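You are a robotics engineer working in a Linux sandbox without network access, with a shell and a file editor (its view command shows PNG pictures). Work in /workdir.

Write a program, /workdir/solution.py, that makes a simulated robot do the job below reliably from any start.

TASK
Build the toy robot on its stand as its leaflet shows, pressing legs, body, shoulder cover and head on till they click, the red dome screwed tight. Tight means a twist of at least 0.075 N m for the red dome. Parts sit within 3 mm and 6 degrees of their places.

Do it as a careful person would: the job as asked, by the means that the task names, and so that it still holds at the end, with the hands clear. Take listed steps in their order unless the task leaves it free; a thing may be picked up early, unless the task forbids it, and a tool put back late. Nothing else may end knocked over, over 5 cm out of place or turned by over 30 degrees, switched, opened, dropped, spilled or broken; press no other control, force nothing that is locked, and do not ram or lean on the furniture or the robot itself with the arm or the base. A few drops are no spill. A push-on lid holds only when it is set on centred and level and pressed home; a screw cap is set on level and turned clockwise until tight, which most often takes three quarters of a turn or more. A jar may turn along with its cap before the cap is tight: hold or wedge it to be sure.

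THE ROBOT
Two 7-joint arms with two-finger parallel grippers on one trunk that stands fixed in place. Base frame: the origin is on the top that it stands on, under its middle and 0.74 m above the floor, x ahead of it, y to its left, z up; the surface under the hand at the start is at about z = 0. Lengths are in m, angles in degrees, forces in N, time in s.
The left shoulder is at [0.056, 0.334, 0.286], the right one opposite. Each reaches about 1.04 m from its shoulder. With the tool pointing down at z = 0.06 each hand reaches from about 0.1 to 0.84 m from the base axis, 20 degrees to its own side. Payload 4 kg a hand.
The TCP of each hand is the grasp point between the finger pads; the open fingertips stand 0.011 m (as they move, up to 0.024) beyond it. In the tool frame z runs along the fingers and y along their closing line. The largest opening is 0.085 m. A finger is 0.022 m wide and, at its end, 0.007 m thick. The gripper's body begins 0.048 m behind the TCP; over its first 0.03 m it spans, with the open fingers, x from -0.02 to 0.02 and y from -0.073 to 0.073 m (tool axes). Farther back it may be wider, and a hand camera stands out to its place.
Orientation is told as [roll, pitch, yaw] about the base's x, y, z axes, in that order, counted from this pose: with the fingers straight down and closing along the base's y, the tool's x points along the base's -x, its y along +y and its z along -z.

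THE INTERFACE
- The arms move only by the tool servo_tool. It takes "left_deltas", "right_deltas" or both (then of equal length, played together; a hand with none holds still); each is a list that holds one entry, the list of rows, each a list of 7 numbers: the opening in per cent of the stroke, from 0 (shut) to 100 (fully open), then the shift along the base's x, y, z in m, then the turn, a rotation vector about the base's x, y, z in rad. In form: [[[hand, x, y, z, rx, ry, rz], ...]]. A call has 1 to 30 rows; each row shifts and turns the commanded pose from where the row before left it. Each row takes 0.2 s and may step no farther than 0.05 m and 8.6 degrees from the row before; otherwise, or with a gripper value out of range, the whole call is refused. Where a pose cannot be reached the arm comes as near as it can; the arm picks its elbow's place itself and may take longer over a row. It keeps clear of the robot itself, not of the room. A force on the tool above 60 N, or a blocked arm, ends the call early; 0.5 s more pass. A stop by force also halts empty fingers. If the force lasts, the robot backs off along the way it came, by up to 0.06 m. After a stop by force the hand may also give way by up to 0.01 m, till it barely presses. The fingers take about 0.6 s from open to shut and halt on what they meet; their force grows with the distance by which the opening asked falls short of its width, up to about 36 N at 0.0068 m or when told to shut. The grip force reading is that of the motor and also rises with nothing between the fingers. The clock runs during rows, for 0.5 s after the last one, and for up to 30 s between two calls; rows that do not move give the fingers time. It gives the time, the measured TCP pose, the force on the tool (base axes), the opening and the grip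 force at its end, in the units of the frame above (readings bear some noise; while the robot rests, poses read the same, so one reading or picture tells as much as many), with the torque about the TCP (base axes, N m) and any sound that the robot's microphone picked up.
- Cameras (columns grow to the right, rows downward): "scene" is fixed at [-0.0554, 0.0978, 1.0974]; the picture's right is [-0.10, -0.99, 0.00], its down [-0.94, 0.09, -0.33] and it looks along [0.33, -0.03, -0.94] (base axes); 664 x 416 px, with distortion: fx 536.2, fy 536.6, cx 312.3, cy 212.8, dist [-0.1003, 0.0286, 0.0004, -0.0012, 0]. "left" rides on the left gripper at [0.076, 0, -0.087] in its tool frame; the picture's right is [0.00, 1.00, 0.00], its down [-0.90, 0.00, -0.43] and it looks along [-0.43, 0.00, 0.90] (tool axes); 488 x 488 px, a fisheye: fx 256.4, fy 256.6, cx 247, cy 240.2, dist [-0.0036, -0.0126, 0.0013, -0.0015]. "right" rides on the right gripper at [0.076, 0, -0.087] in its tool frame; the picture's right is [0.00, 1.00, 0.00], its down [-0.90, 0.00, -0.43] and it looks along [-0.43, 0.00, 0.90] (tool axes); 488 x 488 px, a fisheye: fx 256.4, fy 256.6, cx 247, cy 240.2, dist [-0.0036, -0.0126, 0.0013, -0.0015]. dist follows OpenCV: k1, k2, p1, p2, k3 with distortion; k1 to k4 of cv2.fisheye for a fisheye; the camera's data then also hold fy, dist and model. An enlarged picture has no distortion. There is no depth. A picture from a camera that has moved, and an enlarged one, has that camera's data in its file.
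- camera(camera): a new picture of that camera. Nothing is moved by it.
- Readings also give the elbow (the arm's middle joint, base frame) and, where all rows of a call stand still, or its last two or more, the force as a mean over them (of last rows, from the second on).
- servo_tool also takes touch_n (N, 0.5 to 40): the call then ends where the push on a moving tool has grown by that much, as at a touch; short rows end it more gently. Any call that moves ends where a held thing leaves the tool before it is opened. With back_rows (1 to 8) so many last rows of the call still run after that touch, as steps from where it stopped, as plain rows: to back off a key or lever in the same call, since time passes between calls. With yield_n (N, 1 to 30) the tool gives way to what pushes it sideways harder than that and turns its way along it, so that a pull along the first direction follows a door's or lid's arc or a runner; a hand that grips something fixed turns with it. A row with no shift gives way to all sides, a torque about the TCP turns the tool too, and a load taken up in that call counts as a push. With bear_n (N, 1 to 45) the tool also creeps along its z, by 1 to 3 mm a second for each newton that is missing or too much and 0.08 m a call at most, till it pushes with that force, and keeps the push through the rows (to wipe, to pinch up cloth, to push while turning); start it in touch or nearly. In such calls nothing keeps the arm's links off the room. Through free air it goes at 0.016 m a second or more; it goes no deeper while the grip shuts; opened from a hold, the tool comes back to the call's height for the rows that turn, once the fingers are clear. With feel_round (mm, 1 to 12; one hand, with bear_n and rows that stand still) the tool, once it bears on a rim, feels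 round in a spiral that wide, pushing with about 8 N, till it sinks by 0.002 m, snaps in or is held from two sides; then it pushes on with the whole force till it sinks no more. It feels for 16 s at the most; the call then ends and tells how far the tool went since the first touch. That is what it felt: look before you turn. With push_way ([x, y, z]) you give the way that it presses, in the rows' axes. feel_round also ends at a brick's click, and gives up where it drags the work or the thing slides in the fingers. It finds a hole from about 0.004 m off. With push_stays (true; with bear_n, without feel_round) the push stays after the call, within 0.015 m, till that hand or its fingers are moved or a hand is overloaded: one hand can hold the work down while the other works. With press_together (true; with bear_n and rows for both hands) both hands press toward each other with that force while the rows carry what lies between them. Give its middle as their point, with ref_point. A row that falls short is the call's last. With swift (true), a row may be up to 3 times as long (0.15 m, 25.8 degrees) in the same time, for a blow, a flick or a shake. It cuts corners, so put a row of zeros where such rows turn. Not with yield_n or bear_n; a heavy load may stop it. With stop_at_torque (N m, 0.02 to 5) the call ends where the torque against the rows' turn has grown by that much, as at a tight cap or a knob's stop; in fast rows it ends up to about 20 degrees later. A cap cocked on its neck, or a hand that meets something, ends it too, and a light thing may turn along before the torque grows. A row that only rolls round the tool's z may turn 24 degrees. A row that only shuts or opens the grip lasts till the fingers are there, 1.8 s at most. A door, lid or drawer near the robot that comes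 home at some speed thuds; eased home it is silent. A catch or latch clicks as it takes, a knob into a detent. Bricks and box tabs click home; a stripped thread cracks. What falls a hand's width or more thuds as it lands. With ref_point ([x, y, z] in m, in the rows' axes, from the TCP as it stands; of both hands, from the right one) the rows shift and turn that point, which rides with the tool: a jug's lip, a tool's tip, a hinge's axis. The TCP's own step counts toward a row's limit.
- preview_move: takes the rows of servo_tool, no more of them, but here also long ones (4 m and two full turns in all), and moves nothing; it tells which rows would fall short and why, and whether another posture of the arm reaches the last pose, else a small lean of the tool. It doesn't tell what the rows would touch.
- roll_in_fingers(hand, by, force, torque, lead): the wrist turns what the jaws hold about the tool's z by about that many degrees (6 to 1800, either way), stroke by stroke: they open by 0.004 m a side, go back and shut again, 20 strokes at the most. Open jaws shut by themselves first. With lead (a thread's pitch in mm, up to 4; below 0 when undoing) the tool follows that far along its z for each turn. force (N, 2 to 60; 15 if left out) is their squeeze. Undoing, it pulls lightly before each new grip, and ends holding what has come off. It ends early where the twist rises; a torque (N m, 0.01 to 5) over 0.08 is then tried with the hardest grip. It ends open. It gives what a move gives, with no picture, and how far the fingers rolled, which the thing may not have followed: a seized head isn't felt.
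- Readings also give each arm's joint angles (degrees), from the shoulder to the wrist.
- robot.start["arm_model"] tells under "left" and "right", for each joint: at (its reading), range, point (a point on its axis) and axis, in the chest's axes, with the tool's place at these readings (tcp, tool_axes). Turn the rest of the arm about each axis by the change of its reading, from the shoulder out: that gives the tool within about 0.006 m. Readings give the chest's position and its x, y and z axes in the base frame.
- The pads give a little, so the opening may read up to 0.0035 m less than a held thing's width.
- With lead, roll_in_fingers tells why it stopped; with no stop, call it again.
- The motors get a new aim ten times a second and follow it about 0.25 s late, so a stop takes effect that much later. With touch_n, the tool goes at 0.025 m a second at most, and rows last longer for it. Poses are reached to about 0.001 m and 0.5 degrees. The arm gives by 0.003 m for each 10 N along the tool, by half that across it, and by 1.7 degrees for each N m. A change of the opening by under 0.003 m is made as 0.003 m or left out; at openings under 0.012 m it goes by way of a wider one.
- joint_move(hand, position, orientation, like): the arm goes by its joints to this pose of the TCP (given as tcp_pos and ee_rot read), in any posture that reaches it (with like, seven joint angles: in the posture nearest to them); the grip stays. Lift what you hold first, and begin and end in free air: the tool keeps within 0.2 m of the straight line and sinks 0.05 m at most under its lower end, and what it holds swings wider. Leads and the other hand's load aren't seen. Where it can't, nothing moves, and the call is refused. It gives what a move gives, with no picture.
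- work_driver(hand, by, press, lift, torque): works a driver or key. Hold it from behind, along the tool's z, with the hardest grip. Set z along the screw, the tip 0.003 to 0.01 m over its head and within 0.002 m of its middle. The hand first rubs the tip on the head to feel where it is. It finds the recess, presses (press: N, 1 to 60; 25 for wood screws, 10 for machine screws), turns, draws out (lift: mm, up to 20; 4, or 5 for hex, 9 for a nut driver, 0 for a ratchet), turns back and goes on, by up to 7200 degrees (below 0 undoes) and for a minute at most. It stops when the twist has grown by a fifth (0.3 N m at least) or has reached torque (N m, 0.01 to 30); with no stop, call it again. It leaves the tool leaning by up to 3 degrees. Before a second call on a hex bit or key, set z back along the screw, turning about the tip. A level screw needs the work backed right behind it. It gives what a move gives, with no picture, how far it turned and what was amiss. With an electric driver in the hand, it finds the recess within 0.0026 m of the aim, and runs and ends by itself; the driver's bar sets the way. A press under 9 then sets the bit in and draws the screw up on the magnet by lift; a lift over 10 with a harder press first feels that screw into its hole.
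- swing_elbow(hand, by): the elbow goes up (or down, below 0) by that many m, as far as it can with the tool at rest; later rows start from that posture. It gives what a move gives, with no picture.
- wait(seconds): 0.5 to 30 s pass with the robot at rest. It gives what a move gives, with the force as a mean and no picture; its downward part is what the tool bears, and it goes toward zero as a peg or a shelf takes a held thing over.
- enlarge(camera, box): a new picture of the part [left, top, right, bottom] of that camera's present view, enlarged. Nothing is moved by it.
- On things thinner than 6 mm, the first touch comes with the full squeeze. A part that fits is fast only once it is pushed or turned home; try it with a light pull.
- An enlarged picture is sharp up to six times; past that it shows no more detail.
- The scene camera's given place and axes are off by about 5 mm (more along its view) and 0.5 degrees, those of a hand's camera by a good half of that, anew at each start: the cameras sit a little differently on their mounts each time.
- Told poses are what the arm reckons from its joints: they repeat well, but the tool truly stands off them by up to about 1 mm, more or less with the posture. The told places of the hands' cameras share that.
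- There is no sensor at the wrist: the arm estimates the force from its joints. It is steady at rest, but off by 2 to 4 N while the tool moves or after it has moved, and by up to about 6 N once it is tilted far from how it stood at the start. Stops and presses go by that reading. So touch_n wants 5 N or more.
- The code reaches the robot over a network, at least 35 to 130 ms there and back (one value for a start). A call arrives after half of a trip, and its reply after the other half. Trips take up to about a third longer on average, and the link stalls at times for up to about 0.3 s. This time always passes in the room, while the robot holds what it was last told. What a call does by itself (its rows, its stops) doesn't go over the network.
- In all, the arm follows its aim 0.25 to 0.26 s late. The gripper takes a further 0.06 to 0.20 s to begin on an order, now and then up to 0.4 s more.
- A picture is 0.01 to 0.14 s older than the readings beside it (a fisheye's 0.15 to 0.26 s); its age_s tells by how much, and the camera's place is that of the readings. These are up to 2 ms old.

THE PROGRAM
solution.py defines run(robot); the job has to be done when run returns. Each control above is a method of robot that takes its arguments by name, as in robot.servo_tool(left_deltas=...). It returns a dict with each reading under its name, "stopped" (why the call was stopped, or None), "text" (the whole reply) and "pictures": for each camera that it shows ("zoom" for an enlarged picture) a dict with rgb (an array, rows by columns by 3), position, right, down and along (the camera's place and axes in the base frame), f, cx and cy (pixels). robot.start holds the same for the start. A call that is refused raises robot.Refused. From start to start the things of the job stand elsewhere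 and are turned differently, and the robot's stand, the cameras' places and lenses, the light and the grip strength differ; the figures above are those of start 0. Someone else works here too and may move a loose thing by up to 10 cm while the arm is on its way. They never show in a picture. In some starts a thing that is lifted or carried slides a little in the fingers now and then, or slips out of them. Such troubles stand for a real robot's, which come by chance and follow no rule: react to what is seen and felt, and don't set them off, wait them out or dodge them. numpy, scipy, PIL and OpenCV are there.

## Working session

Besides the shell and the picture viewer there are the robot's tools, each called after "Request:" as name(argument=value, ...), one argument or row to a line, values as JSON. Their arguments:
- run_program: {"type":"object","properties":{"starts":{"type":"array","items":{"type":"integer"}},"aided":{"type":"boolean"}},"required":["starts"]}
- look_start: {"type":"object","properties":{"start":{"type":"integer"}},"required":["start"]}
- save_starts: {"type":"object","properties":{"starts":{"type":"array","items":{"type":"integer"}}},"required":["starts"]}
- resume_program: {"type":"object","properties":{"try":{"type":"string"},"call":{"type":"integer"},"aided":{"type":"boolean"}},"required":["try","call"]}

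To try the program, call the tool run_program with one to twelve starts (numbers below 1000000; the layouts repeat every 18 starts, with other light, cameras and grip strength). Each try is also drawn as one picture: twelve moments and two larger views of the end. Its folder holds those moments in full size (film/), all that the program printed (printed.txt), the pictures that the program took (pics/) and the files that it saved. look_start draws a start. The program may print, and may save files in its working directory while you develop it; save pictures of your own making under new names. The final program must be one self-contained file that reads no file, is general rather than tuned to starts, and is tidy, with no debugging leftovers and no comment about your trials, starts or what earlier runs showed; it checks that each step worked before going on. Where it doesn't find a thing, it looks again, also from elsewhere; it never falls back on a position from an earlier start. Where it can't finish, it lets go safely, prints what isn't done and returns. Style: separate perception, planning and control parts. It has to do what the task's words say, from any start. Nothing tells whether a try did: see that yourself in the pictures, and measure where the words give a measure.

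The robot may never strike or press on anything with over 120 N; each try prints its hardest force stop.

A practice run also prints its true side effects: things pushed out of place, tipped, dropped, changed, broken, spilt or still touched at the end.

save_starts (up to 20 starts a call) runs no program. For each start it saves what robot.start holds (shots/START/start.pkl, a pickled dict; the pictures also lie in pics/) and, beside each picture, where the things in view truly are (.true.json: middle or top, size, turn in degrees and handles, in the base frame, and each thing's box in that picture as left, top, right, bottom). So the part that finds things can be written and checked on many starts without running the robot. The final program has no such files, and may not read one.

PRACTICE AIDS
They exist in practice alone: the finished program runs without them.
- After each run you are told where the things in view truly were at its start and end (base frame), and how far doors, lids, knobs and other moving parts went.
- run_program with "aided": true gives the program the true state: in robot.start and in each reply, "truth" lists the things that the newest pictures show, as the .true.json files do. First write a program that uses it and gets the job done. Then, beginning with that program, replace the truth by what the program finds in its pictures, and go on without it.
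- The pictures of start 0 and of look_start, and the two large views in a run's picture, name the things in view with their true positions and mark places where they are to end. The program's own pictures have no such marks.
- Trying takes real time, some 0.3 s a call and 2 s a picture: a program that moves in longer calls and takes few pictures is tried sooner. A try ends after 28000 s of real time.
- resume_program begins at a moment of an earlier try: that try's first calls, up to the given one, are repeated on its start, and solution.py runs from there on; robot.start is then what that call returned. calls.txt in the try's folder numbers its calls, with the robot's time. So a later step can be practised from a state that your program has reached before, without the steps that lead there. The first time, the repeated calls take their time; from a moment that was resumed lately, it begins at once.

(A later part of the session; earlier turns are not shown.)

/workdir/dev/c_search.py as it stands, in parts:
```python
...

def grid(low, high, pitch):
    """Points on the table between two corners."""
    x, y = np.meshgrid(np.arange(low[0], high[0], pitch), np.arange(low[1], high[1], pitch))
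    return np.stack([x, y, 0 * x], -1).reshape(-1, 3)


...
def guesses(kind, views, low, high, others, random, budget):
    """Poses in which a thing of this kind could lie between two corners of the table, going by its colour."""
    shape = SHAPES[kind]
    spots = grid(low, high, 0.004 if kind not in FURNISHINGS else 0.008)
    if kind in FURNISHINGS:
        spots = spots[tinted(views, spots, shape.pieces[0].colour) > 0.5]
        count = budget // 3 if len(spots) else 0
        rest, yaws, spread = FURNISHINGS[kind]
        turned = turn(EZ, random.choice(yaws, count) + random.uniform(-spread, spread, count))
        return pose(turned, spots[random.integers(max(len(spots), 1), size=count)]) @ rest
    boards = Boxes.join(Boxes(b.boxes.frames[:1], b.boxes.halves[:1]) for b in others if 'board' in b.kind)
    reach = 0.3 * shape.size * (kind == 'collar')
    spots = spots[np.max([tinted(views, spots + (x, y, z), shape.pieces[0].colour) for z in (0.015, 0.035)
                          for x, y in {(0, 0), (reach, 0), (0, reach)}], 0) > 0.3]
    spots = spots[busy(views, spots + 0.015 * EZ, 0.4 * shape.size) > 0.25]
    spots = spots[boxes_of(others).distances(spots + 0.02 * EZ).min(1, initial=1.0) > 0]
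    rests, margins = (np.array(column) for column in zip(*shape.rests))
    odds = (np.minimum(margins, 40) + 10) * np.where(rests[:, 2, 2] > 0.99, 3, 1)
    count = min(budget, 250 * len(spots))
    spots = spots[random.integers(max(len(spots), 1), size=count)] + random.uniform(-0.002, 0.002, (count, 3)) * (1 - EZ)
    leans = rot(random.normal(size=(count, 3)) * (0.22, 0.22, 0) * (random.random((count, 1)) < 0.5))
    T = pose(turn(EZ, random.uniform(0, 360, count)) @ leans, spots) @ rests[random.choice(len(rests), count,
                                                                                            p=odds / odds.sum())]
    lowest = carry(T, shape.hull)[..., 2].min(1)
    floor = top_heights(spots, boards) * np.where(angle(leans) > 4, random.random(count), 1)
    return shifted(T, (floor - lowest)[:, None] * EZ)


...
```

```bash
cd /workdir/dev; sed -i 's/def grid(low/def lattice(low/; s/spots = grid(/spots = lattice(/' c_search.py; (timeout 500 python3 t_detect.py 0 2 & timeout 500 python3 t_detect.py 1 31; wait)
```

```text
1 17s post board:0.23[3] slot board:MISSING!![1] stand:0.33[1] leaflet:0.20[0] body:0.24!!(d2 t-7 y-1)[1] cover:0.29!!(d8 t2 y0)[1] hip:0.34!!(d6 t0 y-0)[1] head:0.27[1] arm:0.22!!(d4 t23 y0) arm:MISSING!![1] foot:0.38 foot:0.36[1] panel:0.22!!(d279 t61 y22)[1] leg:0.51!!(d42 t64 y0) leg:0.45!!(d1221 t-67 y0)[1] collar:0.32!!(d9 t179 y0)[1] dome:0.25[1] battery:0.34 battery:0.25!!(d891 t90 y0)[1] antenna:0.28!!(d669 t30 y0) antenna:0.22!!(d687 t13 y0)[1]
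0 19s post board:0.26[4] slot board:0.24[2] stand:0.29!!(d4 t0 y179)[1] leaflet:MISSING!![0] body:MISSING!![1] cover:0.44!!(d8 t-0 y-0)[1] hip:0.26!!(d8 t16 y1)[1] head:MISSING!![1] arm:0.22!!(d6 t4 y-2) arm:MISSING!![1] foot:0.30!!(d6 t2 y-0) foot:0.25!!(d6 t149 y-1)[1] panel:0.33!!(d11 t1 y180)[1] leg:0.28!!(d19 t77 y0) leg:0.31[1] collar:0.38!!(d8 t1 y0)[1] dome:0.27[1] battery:0.31 battery:0.21!!(d356 t3 y0)[1] antenna:MISSING!! antenna:MISSING!![1]
31 16s post board:0.29[3] slot board:0.30[1] stand:0.41[1] leaflet:MISSING!![0] body:0.22!!(d9 t70 y-178)[1] cover:0.35!!(d3 t4 y-180)[1] hip:0.47[1] head:0.51[1] arm:0.41!!(d4 t1 y179) arm:MISSING!![1] foot:0.37 foot:0.29!!(d5 t13 y3)[1] panel:0.22!!(d234 t56 y-90)[1] leg:0.48!!(d7 t-0 y0) leg:0.41[1] collar:0.44!!(d3 t148 y0)[1] dome:0.23[1] battery:MISSING!! battery:MISSING!![1] antenna:MISSING!! antenna:MISSING!![1]
2 16s post board:0.21[3] slot board:0.31[1] stand:0.26!!(d2 t0 y180)[1] leaflet:MISSING!![0] body:0.35!!(d6 t0 y-0)[1] cover:MISSING!![1] hip:0.54!!(d6 t1 y1)[1] head:0.28[1] arm:0.26!!(d516 t62 y120) arm:0.28!!(d14 t1 y-1)[1] foot:0.32 foot:MISSING!![1] panel:0.31!!(d230 t-36 y142)[1] leg:0.42!!(d7 t1 y0) leg:0.40!!(d112 t68 y0)[1] collar:0.41!!(d688 t96 y0)[1] dome:0.23[1] battery:0.34!!(d5 t1 y0) battery:0.25!!(d210 t94 y0)[1] antenna:0.33!!(d672 t87 y0) antenna:0.22!!(d685 t10 y0)[1]
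```

```bash
cd /workdir; wc -l dev/*.py
```

```text
  154 dev/a_geometry.py
   57 dev/b_models.py
  189 dev/b_shapes.py
  194 dev/c_fit.py
  322 dev/c_search.py
  247 dev/d_kinematics.py
   91 dev/devfit.py
   93 dev/f_hand.py
   11 dev/fake.py
   45 dev/lib0.py
   10 dev/show.py
   25 dev/t_detect.py
   25 dev/tri.py
   58 dev/x_dev.py
   40 dev/x_survey.py
 1561 total
```

```bash
cd /workdir/dev; cat a_geometry.py b_shapes.py
```

```text
"""Builds the toy robot of the leaflet on its stand.

The file has five parts: geometry, the models of the toy's parts, perception, planning and control.
"""
import functools
import itertools

import cv2
import numpy as np
from scipy.spatial import ConvexHull
from scipy.spatial.transform import Rotation

# ======================================================================================================================
# Geometry
# ======================================================================================================================

MM = 0.001
EX, EY, EZ = np.eye(3)
TOOL_DOWN = np.diag([-1.0, 1.0, -1.0])


def unit(v):
    v = np.asarray(v, float)
    return v / np.maximum(np.linalg.norm(v, axis=-1, keepdims=True), 1e-12)


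def rot(vector):
    """Rotation matrices of rotation vectors."""
    vector = np.asarray(vector, float)
    return Rotation.from_rotvec(vector.reshape(-1, 3)).as_matrix().reshape(vector.shape[:-1] + (3, 3))


def rotvec(matrix):
    return Rotation.from_matrix(matrix.reshape(-1, 3, 3)).as_rotvec().reshape(matrix.shape[:-2] + (3,))


def turn(axis, degrees):
    return rot(np.asarray(axis, float) * np.radians(degrees)[..., None])


def pose(R=None, p=(0.0, 0.0, 0.0)):
    """Homogeneous transforms of rotations and places."""
    R, p = np.eye(3) if R is None else np.asarray(R), np.asarray(p, float)
    T = np.zeros(np.broadcast_shapes(R.shape[:-2], p.shape[:-1]) + (4, 4))
    T[..., :3, :3], T[..., :3, 3], T[..., 3, 3] = R, p, 1.0
    return T


def inverse(T):
    R = np.swapaxes(T[..., :3, :3], -1, -2)
    return pose(R, -(R @ T[..., :3, 3:])[..., 0])


def carry(T, points):
    """The points (n, 3) under the transforms (..., 4, 4)."""
    return np.asarray(points) @ np.swapaxes(T[..., :3, :3], -1, -2) + T[..., None, :3, 3]


def shifted(T, shift):
    return pose(T[..., :3, :3], T[..., :3, 3] + shift)


def angle(R):
    """The size of rotations in degrees."""
    return np.degrees(np.arccos(np.clip((np.trace(R[..., :3, :3], axis1=-2, axis2=-1) - 1) / 2, -1, 1)))


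def slant(direction):
    """The angle of unit vectors from straight up in degrees."""
    return np.degrees(np.arccos(np.clip(direction[..., 2], -1, 1)))


def heading(direction):
    return np.degrees(np.arctan2(direction[..., 1], direction[..., 0]))


def align(a, b):
    """The smallest rotation that takes the direction a to b."""
    a, b = unit(a), unit(b)
    axis = np.cross(a, b)
    if np.linalg.norm(axis) < 1e-9:
        axis = np.cross(a, EX if abs(a[0]) < 0.9 else EY)
    return rot(unit(axis) * np.arccos(np.clip(a @ b, -1, 1)))


class Boxes:
    """Oriented boxes: their poses (..., n, 4, 4) and half sizes (n, 3)."""

    def __init__(self, frames, halves):
        self.frames, self.halves = np.asarray(frames, float), np.asarray(halves, float)

    @staticmethod
    def spanning(*spans):
        """Upright boxes, each given as x0, x1, y0, y1, z0, z1."""
        spans = np.array(spans, float).reshape(-1, 3, 2)
        return Boxes(pose(p=spans.mean(2)), np.abs(spans[..., 1] - spans[..., 0]) / 2)

    @staticmethod
    def join(groups):
        groups = list(groups) + [Boxes.spanning()]
        return Boxes(np.concatenate([g.frames for g in groups]), np.concatenate([g.halves for g in groups]))

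    def at(self, T):
        return Boxes(T[..., None, :, :] @ self.frames, self.halves)

    def grown(self, margin):
        return Boxes(self.frames, self.halves + margin)

    def corners(self):
        signs = np.array(list(itertools.product((-1, 1), repeat=3)))
        points = carry(self.frames, signs * self.halves[:, None])
        return points.reshape(points.shape[:-3] + (-1, 3))

    def lowest(self):
        return (self.frames[..., 2, 3] - (np.abs(self.frames[..., 2, :3]) * self.halves).sum(-1)).min(-1)

    def distances(self, points):
        """Signed distances (..., n) of the points (..., 3) from each box."""
        R, p = self.frames[:, :3, :3], self.frames[:, :3, 3]
        local = (points @ R.transpose(1, 0, 2).reshape(3, -1)).reshape(points.shape[:-1] + (-1, 3))
        beyond = np.abs(local - np.einsum('ni,nij->nj', p, R)) - self.halves
        return np.linalg.norm(np.maximum(beyond, 0), axis=-1) + np.minimum(beyond.max(-1), 0)

    def gap(self, fixed, limit=0.02):
        """The least distance from the fixed boxes for each placing of these, counted up to the limit."""
        shape, count = self.frames.shape[:-3], len(self.halves)
        frames = self.frames.reshape(-1, 4, 4)
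        least = np.full(len(frames) // count, float(limit))
        if len(fixed.halves) and len(frames):
            halves = np.tile(self.halves, (len(least), 1))
            centres, reach = frames[:, :3, 3], np.linalg.norm(halves, axis=1) + limit
            middle = centres.mean(0)
            near = fixed.distances(middle) < (np.linalg.norm(centres - middle, axis=1) + reach).max()
            fixed = Boxes(fixed.frames[near], fixed.halves[near])
            if near.any():
                i, j = np.nonzero(fixed.distances(centres) < reach[:, None])
                np.minimum.at(least, i // count, box_gaps(frames[i], halves[i], fixed.frames[j], fixed.halves[j]))
        return least.reshape(shape)


def box_gaps(A, a, B, b):
    """The gaps between pairs of boxes along their best separating axes; below zero they overlap."""
    At = A[:, :3, :3].transpose(0, 2, 1)
    R, t = At @ B[:, :3, :3], (At @ (B[:, :3, 3:] - A[:, :3, 3:]))[..., 0]
    S = np.abs(R)
    gaps = np.maximum((np.abs(t) - a - (S * b[:, None]).sum(2)).max(1),
                      (np.abs((R * t[..., None]).sum(1)) - b - (S * a[..., None]).sum(1)).max(1))
    for i, j in itertools.product(range(3), repeat=2):
        k, l, m, n = (i + 1) % 3, (i + 2) % 3, (j + 1) % 3, (j + 2) % 3
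        length = np.sqrt(np.maximum(1 - R[:, i, j] ** 2, 1e-12))
        gap = (np.abs(t[:, l] * R[:, k, j] - t[:, k] * R[:, l, j]) - a[:, k] * S[:, l, j] - a[:, l] * S[:, k, j]
               - b[:, m] * S[:, i, n] - b[:, n] * S[:, i, m])
        gaps = np.where(length > 0.02, np.maximum(gaps, gap / length), gaps)
    return gaps


# ======================================================================================================================
# The toy's parts: x runs across the toy, its front faces -y, z is up; the drawings are in millimetres
# ======================================================================================================================

RED, BLUE, YELLOW, GREEN, GREY, DARK, WOOD, ANY = range(8)
SLABS = unit([(1, 0, 0), (0, 1, 0), (0, 0, 1), (1, 1, 0), (1, -1, 0)])


class Piece:
    """A block or an upright cylinder with rounded edges, or the outline of a hole or print on a face."""

    def __init__(self, x, y, z, colour, bevel=0.0, circular=False, face=None):
        spans = np.array([v if np.ndim(v) else (-v / 2, v / 2) for v in (x, y, z)], float) * MM
        self.centre, self.half = spans.mean(1), np.abs(spans[:, 1] - spans[:, 0]) / 2
        self.colour, self.bevel, self.circular = colour, bevel * MM, circular
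        self.face = None if face is None else np.array(face, float)

    def edges(self, step):
        """Rows of: place, tangent, the two normals, the rounding's radius and whether a crease shows."""
        c, h, rows = self.centre, self.half, []
        normal = 2 if self.face is None else int(np.argmax(np.abs(self.face)))
        eye, r = np.eye(3), self.bevel
        if self.circular:
            u, v = (normal + 1) % 3, (normal + 2) % 3
            for a in np.linspace(0, 2 * np.pi, max(int(2 * np.pi * h[u] / step), 12), endpoint=False):
                out, along = np.cos(a) * eye[u] + np.sin(a) * eye[v], np.cos(a) * eye[v] - np.sin(a) * eye[u]
                if self.face is not None:
                    rows.append((c + out * h[u], along, self.face, -out, 0.0, True))
                    continue
                for s, bevel in ((1, r), (-1, min(r, 0.5 * MM))):
                    rows.append((c + out * (h[0] - bevel) + s * EZ * (h[2] - bevel), along, s * EZ, out, bevel,
                                 bevel < 2 * MM))
        for axis in range(3):
            u, v = (axis + 1) % 3, (axis + 2) % 3
            length = h[axis] - max(r, 0.3 * MM)
            count = max(int(round(2 * length / step)), 1)
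            places = c + ((np.arange(count) + 0.5) * 2 / count - 1)[:, None] * length * eye[axis]
            for su, sv in itertools.product((-1, 1), repeat=2):
                a, b = su * eye[u], sv * eye[v]
                if self.face is not None:
                    if not self.circular and axis != normal and (a + b) @ self.face > 0:
                        out = a + b - self.face
                        rows += [(p + out * h, eye[axis], self.face, -out, 0.0, True) for p in places]
                elif not self.circular:
                    rows += [(p + a * (h[u] - r) + b * (h[v] - r), eye[axis], a, b, r, True) for p in places]
                elif axis == 2 and length > 0:
                    rows += [(p, EZ, a, b, h[0], False) for p in places]
        return rows

    def patches(self, step):
        """Rows of points on the surface with their normals."""
        rows, eye = [], np.eye(3)
        for axis, s in itertools.product(range(3), (-1, 1)):
            if self.face is not None and self.face[axis] != s:
                continue
            u, v = (axis + 1) % 3, (axis + 2) % 3
            counts = [max(int(round(2 * self.half[k] / step)), 1) for k in (u, v)]
            for a, b in itertools.product(*[((np.arange(n) + 0.5) * 2 / n - 1) * 0.85 for n in counts]):
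                p, n = s * eye[axis] + a * eye[u] + b * eye[v], s * eye[axis]
                if self.circular and self.face is None and axis < 2:
                    n = unit(p * (1, 1, 0))
                    p = n + p * EZ
                elif self.circular and np.hypot(a, b) > 0.8:
                    continue
                rows.append((self.centre + p * self.half, n))
        return rows

    def extents(self):
        diagonal = self.half[0] if self.circular else self.half[:2].sum() / np.sqrt(2) - 0.41 * self.bevel
        return np.r_[self.half, diagonal, diagonal]


def block(x, y, z, colour, bevel=0.5):
    return Piece(x, y, z, colour, bevel)


def post(diameter, z, colour, bevel=0.3, x=0.0, y=0.0):
    return Piece((x - diameter / 2, x + diameter / 2), (y - diameter / 2, y + diameter / 2), z, colour, bevel, True)


def mark(face, x, y, z, colour=ANY, circular=False):
    return Piece(x, y, z, colour, 0.0, circular, face)


def around(middle, size):
    return middle - size / 2, middle + size / 2


class Shape:
    """What a thing looks like and what room it takes; so many turns about z leave it alike, 0 if it is round."""

    def __init__(self, *pieces, step=2.0, turns=1):
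        self.pieces, self.turns = pieces, turns
        solids = [p for p in pieces if p.face is None]
        self.boxes = Boxes(pose(p=[p.centre for p in solids]), [p.half for p in solids])
        corners = self.boxes.corners()
        self.low, self.high, self.hull = corners.min(0), corners.max(0), corners[ConvexHull(corners).vertices]
        self.middle, self.size = (self.low + self.high) / 2, np.linalg.norm(self.high - self.low)
        self.slab_middles = np.array([SLABS @ p.centre for p in solids])
        self.slab_halves = np.array([p.extents() for p in solids])
        self.step = step * MM
        owners = [solids.index(p) if p.face is None else -1 for p in pieces]
        self.edges = self.sample_edges(owners)
        self.patches = self.sample_patches(owners)

    def inside(self, points, owner):
        within = (np.abs((points @ SLABS.T)[:, None] - self.slab_middles) < self.slab_halves).all(2)
        return (within & (np.arange(within.shape[1]) != owner[:, None])).any(1)

    def sample_edges(self, owners):
        rows = [row + (owner, k, piece.colour) for k, (piece, owner) in enumerate(zip(self.pieces, owners))
                for row in piece.edges(self.step)]
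        names = 'place', 'tangent', 'first', 'second', 'radius', 'crease', 'owner', 'piece', 'colour'
        e = {name: np.array(column) for name, column in zip(names, zip(*rows))}
        corner = e['place'] + e['radius'][:, None] * (e['first'] + e['second'])
        buried = [self.inside(corner + 0.15 * MM * e[a] - (e['radius'][:, None] + 0.15 * MM) * e[b], e['owner'])
                  for a, b in (('first', 'second'), ('second', 'first'))]
        keep = ~(buried[0] & buried[1]) | (e['owner'] < 0)
        return {name: column[keep] for name, column in e.items()}

    def sample_patches(self, owners):
        rows = [row + (owner, piece.colour) for piece, owner in zip(self.pieces, owners)
                for row in piece.patches(2.5 * self.step)]
        p = {name: np.array(column) for name, column in zip(('place', 'normal', 'owner', 'colour'), zip(*rows))}
        keep = ~self.inside(p['place'] + 0.3 * MM * p['normal'], p['owner']) & (p['colour'] != ANY)
        for piece in self.pieces:
            if piece.face is not None:
                keep &= ~((np.abs(p['place'] - piece.centre) < piece.half + 0.5 * MM).all(1) & (p['owner'] >= 0))
        return {name: column[keep] for name, column in p.items()}

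    def silhouette(self, eye):
        """The edge points that an eye sees: their numbers, their places, and whether they lie on a rim."""
        e = self.edges
        sight = unit(eye - e['place'])
        first, second = (e['first'] * sight).sum(1), (e['second'] * sight).sum(1)
        printed, rim = e['owner'] < 0, first * second < 0
        keep = np.where(printed, first > 0.2, rim | (e['crease'] & (first > 0.08) & (second > 0.08)))
        out = np.where(rim[:, None], np.abs(second)[:, None] * e['first'] + np.abs(first)[:, None] * e['second'],
                       e['first'] + e['second'])
        out = np.where(printed[:, None], e['first'], unit(out))
        places = e['place'] + e['radius'][:, None] * out
        index = np.nonzero(keep)[0]
        index = index[~self.hides(places[index] + 0.4 * MM * out[index], e['owner'][index], eye)]
        return index, places[index], (rim & ~printed)[index]

    def facing(self, eye):
        """The numbers of the surface patches that an eye sees, and how squarely it sees them."""
        p = self.patches
        square = (unit(eye - p['place']) * p['normal']).sum(1)
        index = np.nonzero(square > 0.15)[0]
        index = index[~self.hides(p['place'][index] + 0.4 * MM * p['normal'][index], p['owner'][index], eye)]
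        return index, square[index]

    def rests(self):
        """The poses in which it lies on a level top above the origin, with the tilt (degrees) that would tip it."""
        hull, found = ConvexHull(self.hull), []
        volumes = self.boxes.halves.prod(1)
        weight = volumes @ self.boxes.frames[:, :3, 3] / volumes.sum()
        for plane in np.unique(hull.equations.round(6), axis=0):
            R = align(plane[:3], -EZ)
            points = (hull.points - weight) @ R.T
            height = -points[:, 2].min()
            margin = -ConvexHull(points[points[:, 2] < 0.2 * MM - height, :2]).equations[:, 2].max()
            spin = abs(plane[2]) < 0.99 and any(abs(T[2, 2] - R[2, 2]) < 0.1 for T, _ in found)
            twin = spin and (self.turns in (0, 4) or self.turns == 2 and any(
                np.allclose(T[2, :2], -R[2, :2], atol=0.1) for T, _ in found))
            if margin > 0.05 * height and not twin and all(T[2, :3] @ R[2] < 0.99 for T, _ in found):
                found.append((pose(R, height * EZ - R @ weight), np.degrees(np.arctan(margin / height))))
        return found

    def likenesses(self, step=30):
        """The turns about its own z that leave it alike."""
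        return pose(turn(EZ, np.arange(0, 360, 360 / self.turns if self.turns else step)))

    def hides(self, points, owner, eye):
        """Which of its own surface points the shape hides from an eye, all in its own frame."""
        hit = crossed((points @ SLABS.T)[:, None] - self.slab_middles, ((eye - points) @ SLABS.T)[:, None],
                      self.slab_halves)
        return (hit & (np.arange(hit.shape[1]) != owner[:, None])).any(1)


def crossed(starts, ways, halves):
    """Whether the stretches from the starts along the ways pass through all slabs at once."""
    scale = 1 / np.where(np.abs(ways) < 1e-9, 1e-9, ways)
    middle, reach = -starts * scale, np.abs(halves * scale)
    return np.maximum((middle - reach).max(-1), 0) < np.minimum((middle + reach).min(-1), 1)
```

```bash
cd /workdir/dev; cat b_models.py c_fit.py
```

```text
def holder(x, y, size, top, hole=None, circular=False):
    """A wooden holder on a board, with the hole in its top."""
    pieces = [block(around(x, size[0]), around(y, size[1]), (9, top), WOOD, 0.3)]
    return pieces + ([mark(EZ, around(x, hole[0]), around(y, hole[1]), (top, top), circular=circular)] if hole else [])


SIDES = (-1, 1)
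SHAPES = {
    'stand': Shape(block(150, 110, (0, 18), DARK), *[mark(EZ, around(s * 25, 33.2), 57.2, (18, 18)) for s in SIDES],
                   mark(-EY, 80, (-55, -55), (3, 15), YELLOW), step=3.0),
    'foot': Shape(block(32, 56, (0, 9), RED, 0.8), block(32, (-8, 26), (9, 24), RED),
                  block(30, (-26, -9), (6, 15), RED, 2.5), mark(EZ, 13.2, around(8, 13.2), (24, 24))),
    'leg': Shape(block(21, 21, (11, 51), GREY, 1.5), block(12, 12, (0, 11), GREY, 1.0), post(10, (51, 62), GREY, 0.8),
                 *[block(22, 22, around(z, 2), DARK, 0.3) for z in (26, 31, 36)], turns=4),
    'hip': Shape(block(78, 34, (0, 18), RED, 0.8), block(30, 16, (18, 28), RED, 0.8),
                 *[mark(-EZ, around(s * 25, 11), 11, (0, 0), circular=True) for s in SIDES], turns=2),
    'body': Shape(block(70, 50, (0, 62), BLUE, 0.3), block(12, (-17.6, -10.4), (62, 70), BLUE, 0.8),
                  *[block((s * 35, s * 53), 22, (30, 50), BLUE) for s in SIDES],
                  *[block((s * 22.5, s * 25.5), (-31, -25), (10, 38), BLUE, 0.3) for s in SIDES],
                  *[block((s * 18.5, s * 22.5), (-31, -29), (10, 38), BLUE, 0.3) for s in SIDES],
                  block(51, (-31, -25), (7, 10), BLUE, 0.3),
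                  *[mark(EZ, around(s * 45.2, 8.8), 9.2, (50, 50)) for s in SIDES],
                  *[mark(EZ, around(s * 17.5, 15), around(7, 15), (62, 62), circular=True) for s in SIDES],
                  mark(-EZ, 31, 17, (0, 0)), step=2.5),
    'battery': Shape(post(14, (0, 36), GREEN), post(14, (36, 48.5), ANY), post(5.5, (48.5, 50), ANY), step=1.5,
                     turns=0),
    'panel': Shape(block(44, (-3, 0), (0, 50), YELLOW, 0.8), block(28, (-18, -3), (29, 49), DARK, 1.0)),
    'cover': Shape(block(70, 50, (0, 20), BLUE, 0.3), block(14, 14, (20, 42), GREY, 0.8),
                   mark(-EY, 40, (-25, -25), (5, 15), YELLOW), step=2.5),
    'arm': Shape(block(16, 16, (18, 72), GREY, 1.5), block((-10, 24), 21, (72, 90), RED, 2.5),
                 block(around(17, 8), 8, (58, 72), RED, 0.8), block(12, 24, (13.5, 18), RED, 1.0),
                 *[block(12, (s * 7.5, s * 12), (0, 13.5), RED, 1.0) for s in SIDES],
                 *[block(17, 17, around(z, 1.6), DARK, 0.3) for z in (41, 46)]),
    'collar': Shape(post(36, (0, 10), YELLOW, 0.2), mark(EZ, 21, 21, (10, 10), circular=True),
                    mark(-EZ, 21, 21, (0, 0), circular=True), turns=0),
    'head': Shape(block(56, 42, (0, 40), GREY, 0.8), post(5, (40, 48.5), ANY, 0.8),
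                  *[mark(EZ, around(s * 21.7, 6), 6, (40, 40), circular=True) for s in SIDES],
                  *[mark(-EY, around(s * 12, 12), (-21, -21), around(24.7, 12), YELLOW, True) for s in SIDES],
                  mark(-EY, 28, (-21, -21), (6.3, 13.4)), step=2.5),
    'dome': Shape(post(23, (0, 12), RED), post(21, (12, 25), RED, 9.5), step=1.5, turns=0),
    'antenna': Shape(post(8, (10, 42), YELLOW), post(5, (0, 10), YELLOW), post(12, (42, 52), YELLOW, 3.5), step=1.5,
                     turns=0),
    'slot board': Shape(block(230, 260, (0, 9), WOOD, 0.3), *holder(-75, 70, (18, 60), 26.5, (3.8, 45.4)),
                        *[p for y in (-100, -40) for p in holder(10, y, (28, 28), 23, (13.2, 13.2))],
                        *[p for y in (55, 105) for p in holder(-5, y, (26, 26), 26, (15.2, 15.2), True)], step=4.0),
    'post board': Shape(block(230, 260, (0, 9), WOOD, 0.3), *holder(85, 70, (18, 18), 23), *holder(50, 0, (18, 18), 23),
                        *[p for x in (0, 80) for p in holder(x, -83, (22, 18.5), 85, (9, 9))], step=4.0),
    'leaflet': Shape(block(418, (0, 4), (0, 296), GREY, 0.3),
                     *[mark(-EY, around(x, 79), (0, 0), (6.3, 92)) for x in range(-160, 161, 80)], step=8.0),
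}
# Things that stand level on the table: their pose when unturned, their usual turns and how far these may be off.
FURNISHINGS = {'post board': (pose(), (0, 90, 180, 270), 6), 'slot board': (pose(), (0, 90, 180, 270), 6),
               'stand': (pose(), (0,), 180), 'leaflet': (pose(turn(EX, -30.0), (0, 0, 0.007)), (-90,), 8)}
COUNTS = {'body': 1, 'cover': 1, 'hip': 1, 'head': 1, 'arm': 2, 'foot': 2, 'panel': 1, 'leg': 2, 'collar': 1, 'dome': 1,
          'battery': 2, 'antenna': 2}


# ======================================================================================================================
# Perception: pictures, and the fitting of shapes to their edges
# ======================================================================================================================

class Mount:
    """Where a hand camera truly sits, in the frame of its told place, and the colour cast of its pictures."""

    def __init__(self):
        self.offset, self.cast = np.eye(4), np.ones(3, np.float32)


class View:
    """An enlarged picture of a hand camera with the hand that hides a part of it."""

    def __init__(self, picture, mount, hand):
        self.rgb, self.mount, self.hand = np.ascontiguousarray(picture['rgb']), mount, hand
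        axes = np.array([picture['right'], picture['down'], picture['along']]).T
        self.told = pose(Rotation.from_matrix(axes).as_matrix(), picture['position'])
        self.f, self.centre = picture['f'], np.array([picture['cx'], picture['cy']])
        self.size = np.array(self.rgb.shape[1::-1])
        self.cache = {}

    @property
    def camera(self):
        return self.told @ self.mount.offset

    @property
    def eye(self):
        return self.camera[:3, 3]

    def project(self, points):
        """The pixels and depths of points."""
        camera = self.camera
        local = (points - camera[:3, 3]) @ camera[:3, :3]
        depth = np.maximum(local[..., 2], 1e-4)
        return self.centre + self.f * local[..., :2] / depth[..., None], depth

    def rays(self, pixels):
        local = np.concatenate([(pixels - self.centre) / self.f, np.ones(pixels.shape[:-1] + (1,))], -1)
        return local @ self.camera[:3, :3].T

    def contains(self, pixels, border=2):
        return ((pixels > border) & (pixels < self.size - 1 - border)).all(-1)

    def blocked(self, points, blockers):
        """Which points the hand or other boxes hide."""
        boxes = Boxes.join([self.hand, blockers])
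        middle = points.mean(0)
        reach = np.linalg.norm(points - middle, axis=1).max()
        near = boxes.distances(np.linspace(middle, self.eye, 25)).min(0) < reach + 0.01
        R, p = boxes.frames[near, :3, :3], boxes.frames[near, :3, 3]
        axes = R.transpose(1, 0, 2).reshape(3, -1)
        starts = (points @ axes).reshape(len(points), -1, 3) - np.einsum('ni,nij->nj', p, R)
        return crossed(starts, ((self.eye - points) @ axes).reshape(len(points), -1, 3), boxes.halves[near]).any(1)

    def tones(self, blur):
        if blur not in self.cache:
            self.cache[blur] = tones_of(self.rgb, blur)
        return self.cache[blur]

    def chart(self):
        return Chart(self)


def tones_of(rgb, blur):
    """Lightness and two colour differences on a scale that favours neither light nor shade."""
    level = np.log(cv2.GaussianBlur(rgb.astype(np.float32), (0, 0), blur) + 30)
    return cv2.transform(level, np.float32([[0.35, 0.45, 0.2], [0.7, -0.7, 0], [0.3, 0.3, -0.6]]))


def colour_cast(views):
    """The tint of the table top, which fills most of the views."""
    pixels = np.concatenate([view.rgb[::8, ::8].reshape(-1, 3) for view in views]).astype(np.float32) + 1
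    tints = pixels / pixels.mean(1, keepdims=True)
    return np.median(tints[(np.abs(tints - 1).max(1) < 0.2) & (pixels.mean(1) > 90)], 0)


def stitch(pictures, corner, side):
    """Joins pictures that were taken from one place into one of a square window of the image plane."""
    f = np.mean([picture['f'] for picture in pictures])
    size, centre = (int(f * side),) * 2, -f * corner
    total, count = np.zeros(size + (3,), np.float32), np.full(size + (1,), 1e-6, np.float32)
    for picture in pictures:
        scale = f / picture['f']
        warp = np.c_[scale * np.eye(2), centre - scale * np.array([picture['cx'], picture['cy']])]
        depth = cv2.distanceTransform(np.pad(np.ones(picture['rgb'].shape[:2], np.uint8), 1), cv2.DIST_L1, 3)
        weight = cv2.warpAffine(depth[1:-1, 1:-1], warp, size)[..., None]
        total += weight * cv2.warpAffine(picture['rgb'], warp, size, flags=cv2.INTER_CUBIC,
                                         borderMode=cv2.BORDER_REPLICATE)
        count += weight
    return dict(pictures[-1], rgb=(total / count + 0.5).astype(np.uint8), f=f, cx=centre[0], cy=centre[1])


def sample(image, pixels):
    """Bilinear samples of an image at pixels (n, m, 2)."""
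    return cv2.remap(image, np.ascontiguousarray(pixels, np.float32), None, cv2.INTER_LINEAR,
                     borderMode=cv2.BORDER_REPLICATE)


class Outline:
    """The edge points of a shape that a view shows when the shape has the pose T."""

    def __init__(self, shape, T, view, blockers):
        e = shape.edges
        index, local, rim = shape.silhouette(carry(inverse(T), [view.eye])[0])
        points = carry(T, local)
        pixels, depth = view.project(points)
        ahead = view.project(points + 1e-4 * e['tangent'][index] @ T[:3, :3].T)[0] - pixels
        length = np.linalg.norm(ahead, axis=1) * depth / view.f / 1e-4
        shown = view.contains(pixels) & (length > 0.25)
        self.expected = float(np.minimum(length, 1).sum())
        if shown.any():
            shown[shown] = ~view.blocked(points[shown], blockers)
        self.view, self.index = view, index[shown]
        self.local, self.points = local[shown], points[shown]
        self.pixels, self.depth = pixels[shown], depth[shown]
        self.normals = unit(ahead[shown]) @ np.array([[0, 1], [-1, 0]])
        self.vague = np.where(rim[shown], 0.0, 0.6 * e['radius'][self.index])
        self.weight = np.minimum(length[shown], 1)

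    def __len__(self):
        return len(self.index)

    def steps(self, reach):
        """The strength of steps in tone across each edge point, out to so many pixels, and where they lie."""
        blur = 0.8 if reach < 9 else 1.6
        offsets = np.arange(-int(reach / blur) - 2, int(reach / blur) + 3) * blur
        across = self.pixels[:, None] + offsets[:, None] * self.normals[:, None]
        along = 1.8 * blur * self.normals[:, None, ::-1] * (1, -1)
        before, level, after = (sample(self.view.tones(blur), across + k * along) for k in (-1, 0, 1))
        level = (before + level + after) / 3
        strength = np.linalg.norm(level[:, 2:] - level[:, :-2], axis=2)
        return np.maximum(strength - 0.5 * np.linalg.norm(after - before, axis=2)[:, 1:-1], 0), offsets[1:-1]

    def match(self, spread):
        """For each edge point the distance to the likeliest edge within about the spread (m), and its quality."""
        scale = self.view.f / np.median(self.depth)
        sigma = np.maximum(np.hypot(spread, self.vague) * scale, 0.9)[:, None]
        strength, offsets = self.steps(min(2.5 * sigma.max(), 45))
        left, middle, right = strength[:, :-2], strength[:, 1:-1], strength[:, 2:]
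        peak = (middle > left) & (middle >= right)
        places = offsets[1:-1] + (offsets[1] - offsets[0]) * np.where(
            peak, 0.5 * (right - left) / np.maximum(2 * middle - left - right, 1e-9), 0)
        quality = np.maximum(middle - 0.012, 0)
        quality = peak * quality / (quality + 0.04) * np.exp(-0.5 * (places / sigma) ** 2)
        rows, best = np.arange(len(self)), quality.argmax(1)
        return places[rows, best] * self.depth / self.view.f, quality[rows, best]

    def pulls(self):
        """How far each edge point moves across its edge (m at its depth) for a shift of it in the base frame."""
        lean = (self.normals * (self.pixels - self.view.centre)).sum(1) / self.view.f
        return np.c_[self.normals, -lean] @ self.view.camera[:3, :3].T

    def equations(self, spread, centre):
        """Weighted rows for a shift and a turn about the centre, with what they should add up to."""
        miss, quality = self.match(spread)
        noise = np.sqrt((0.35 * spread) ** 2 + (0.5 * self.depth / self.view.f) ** 2 + self.vague ** 2 + 1e-4 ** 2)
        weight = np.sqrt(0.3 * quality * self.weight) / noise
        pulls = self.pulls()
        return np.c_[pulls, np.cross(self.points - centre, pulls)] * weight[:, None], miss * weight, weight


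def nudged(T, step, centre):
    R = rot(step[3:])
    return pose(R, centre + step[:3] - R @ centre) @ T


def belief(shift, degrees, axes=None):
    """The information of a pose known to so many metres and degrees along the axes."""
    axes = np.eye(3) if axes is None else axes
    information = np.zeros((6, 6))
    information[:3, :3] = axes / np.square(np.ones(3) * shift) @ axes.T
    information[3:, 3:] = axes / np.square(np.radians(np.ones(3) * degrees)) @ axes.T
    return information


def fit(shape, T, views, blockers, spread=0.003, prior=None):
    """Draws the pose T onto the edges in the views; gives the pose and the information that they hold on it."""
    start, prior = T, belief(0.01, 15.0) if prior is None else prior
    information = np.zeros((6, 6))
    for spread in np.geomspace(spread, 0.00035, 6 + int(spread / 0.0008)):
        centre = carry(T, [shape.middle])[0]
        away = np.r_[carry(start, [shape.middle])[0] - centre, rotvec(start[:3, :3] @ T[:3, :3].T)]
        information, pull = np.zeros((6, 6)), prior @ away
        for outline in (Outline(shape, T, view, blockers) for view in views):
            if len(outline) > 3:
                rows, misses, _ = outline.equations(spread, centre)
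                information += rows.T @ rows
                pull += rows.T @ misses
        T = nudged(T, np.linalg.solve(information + prior, pull), centre)
    return T, information
```

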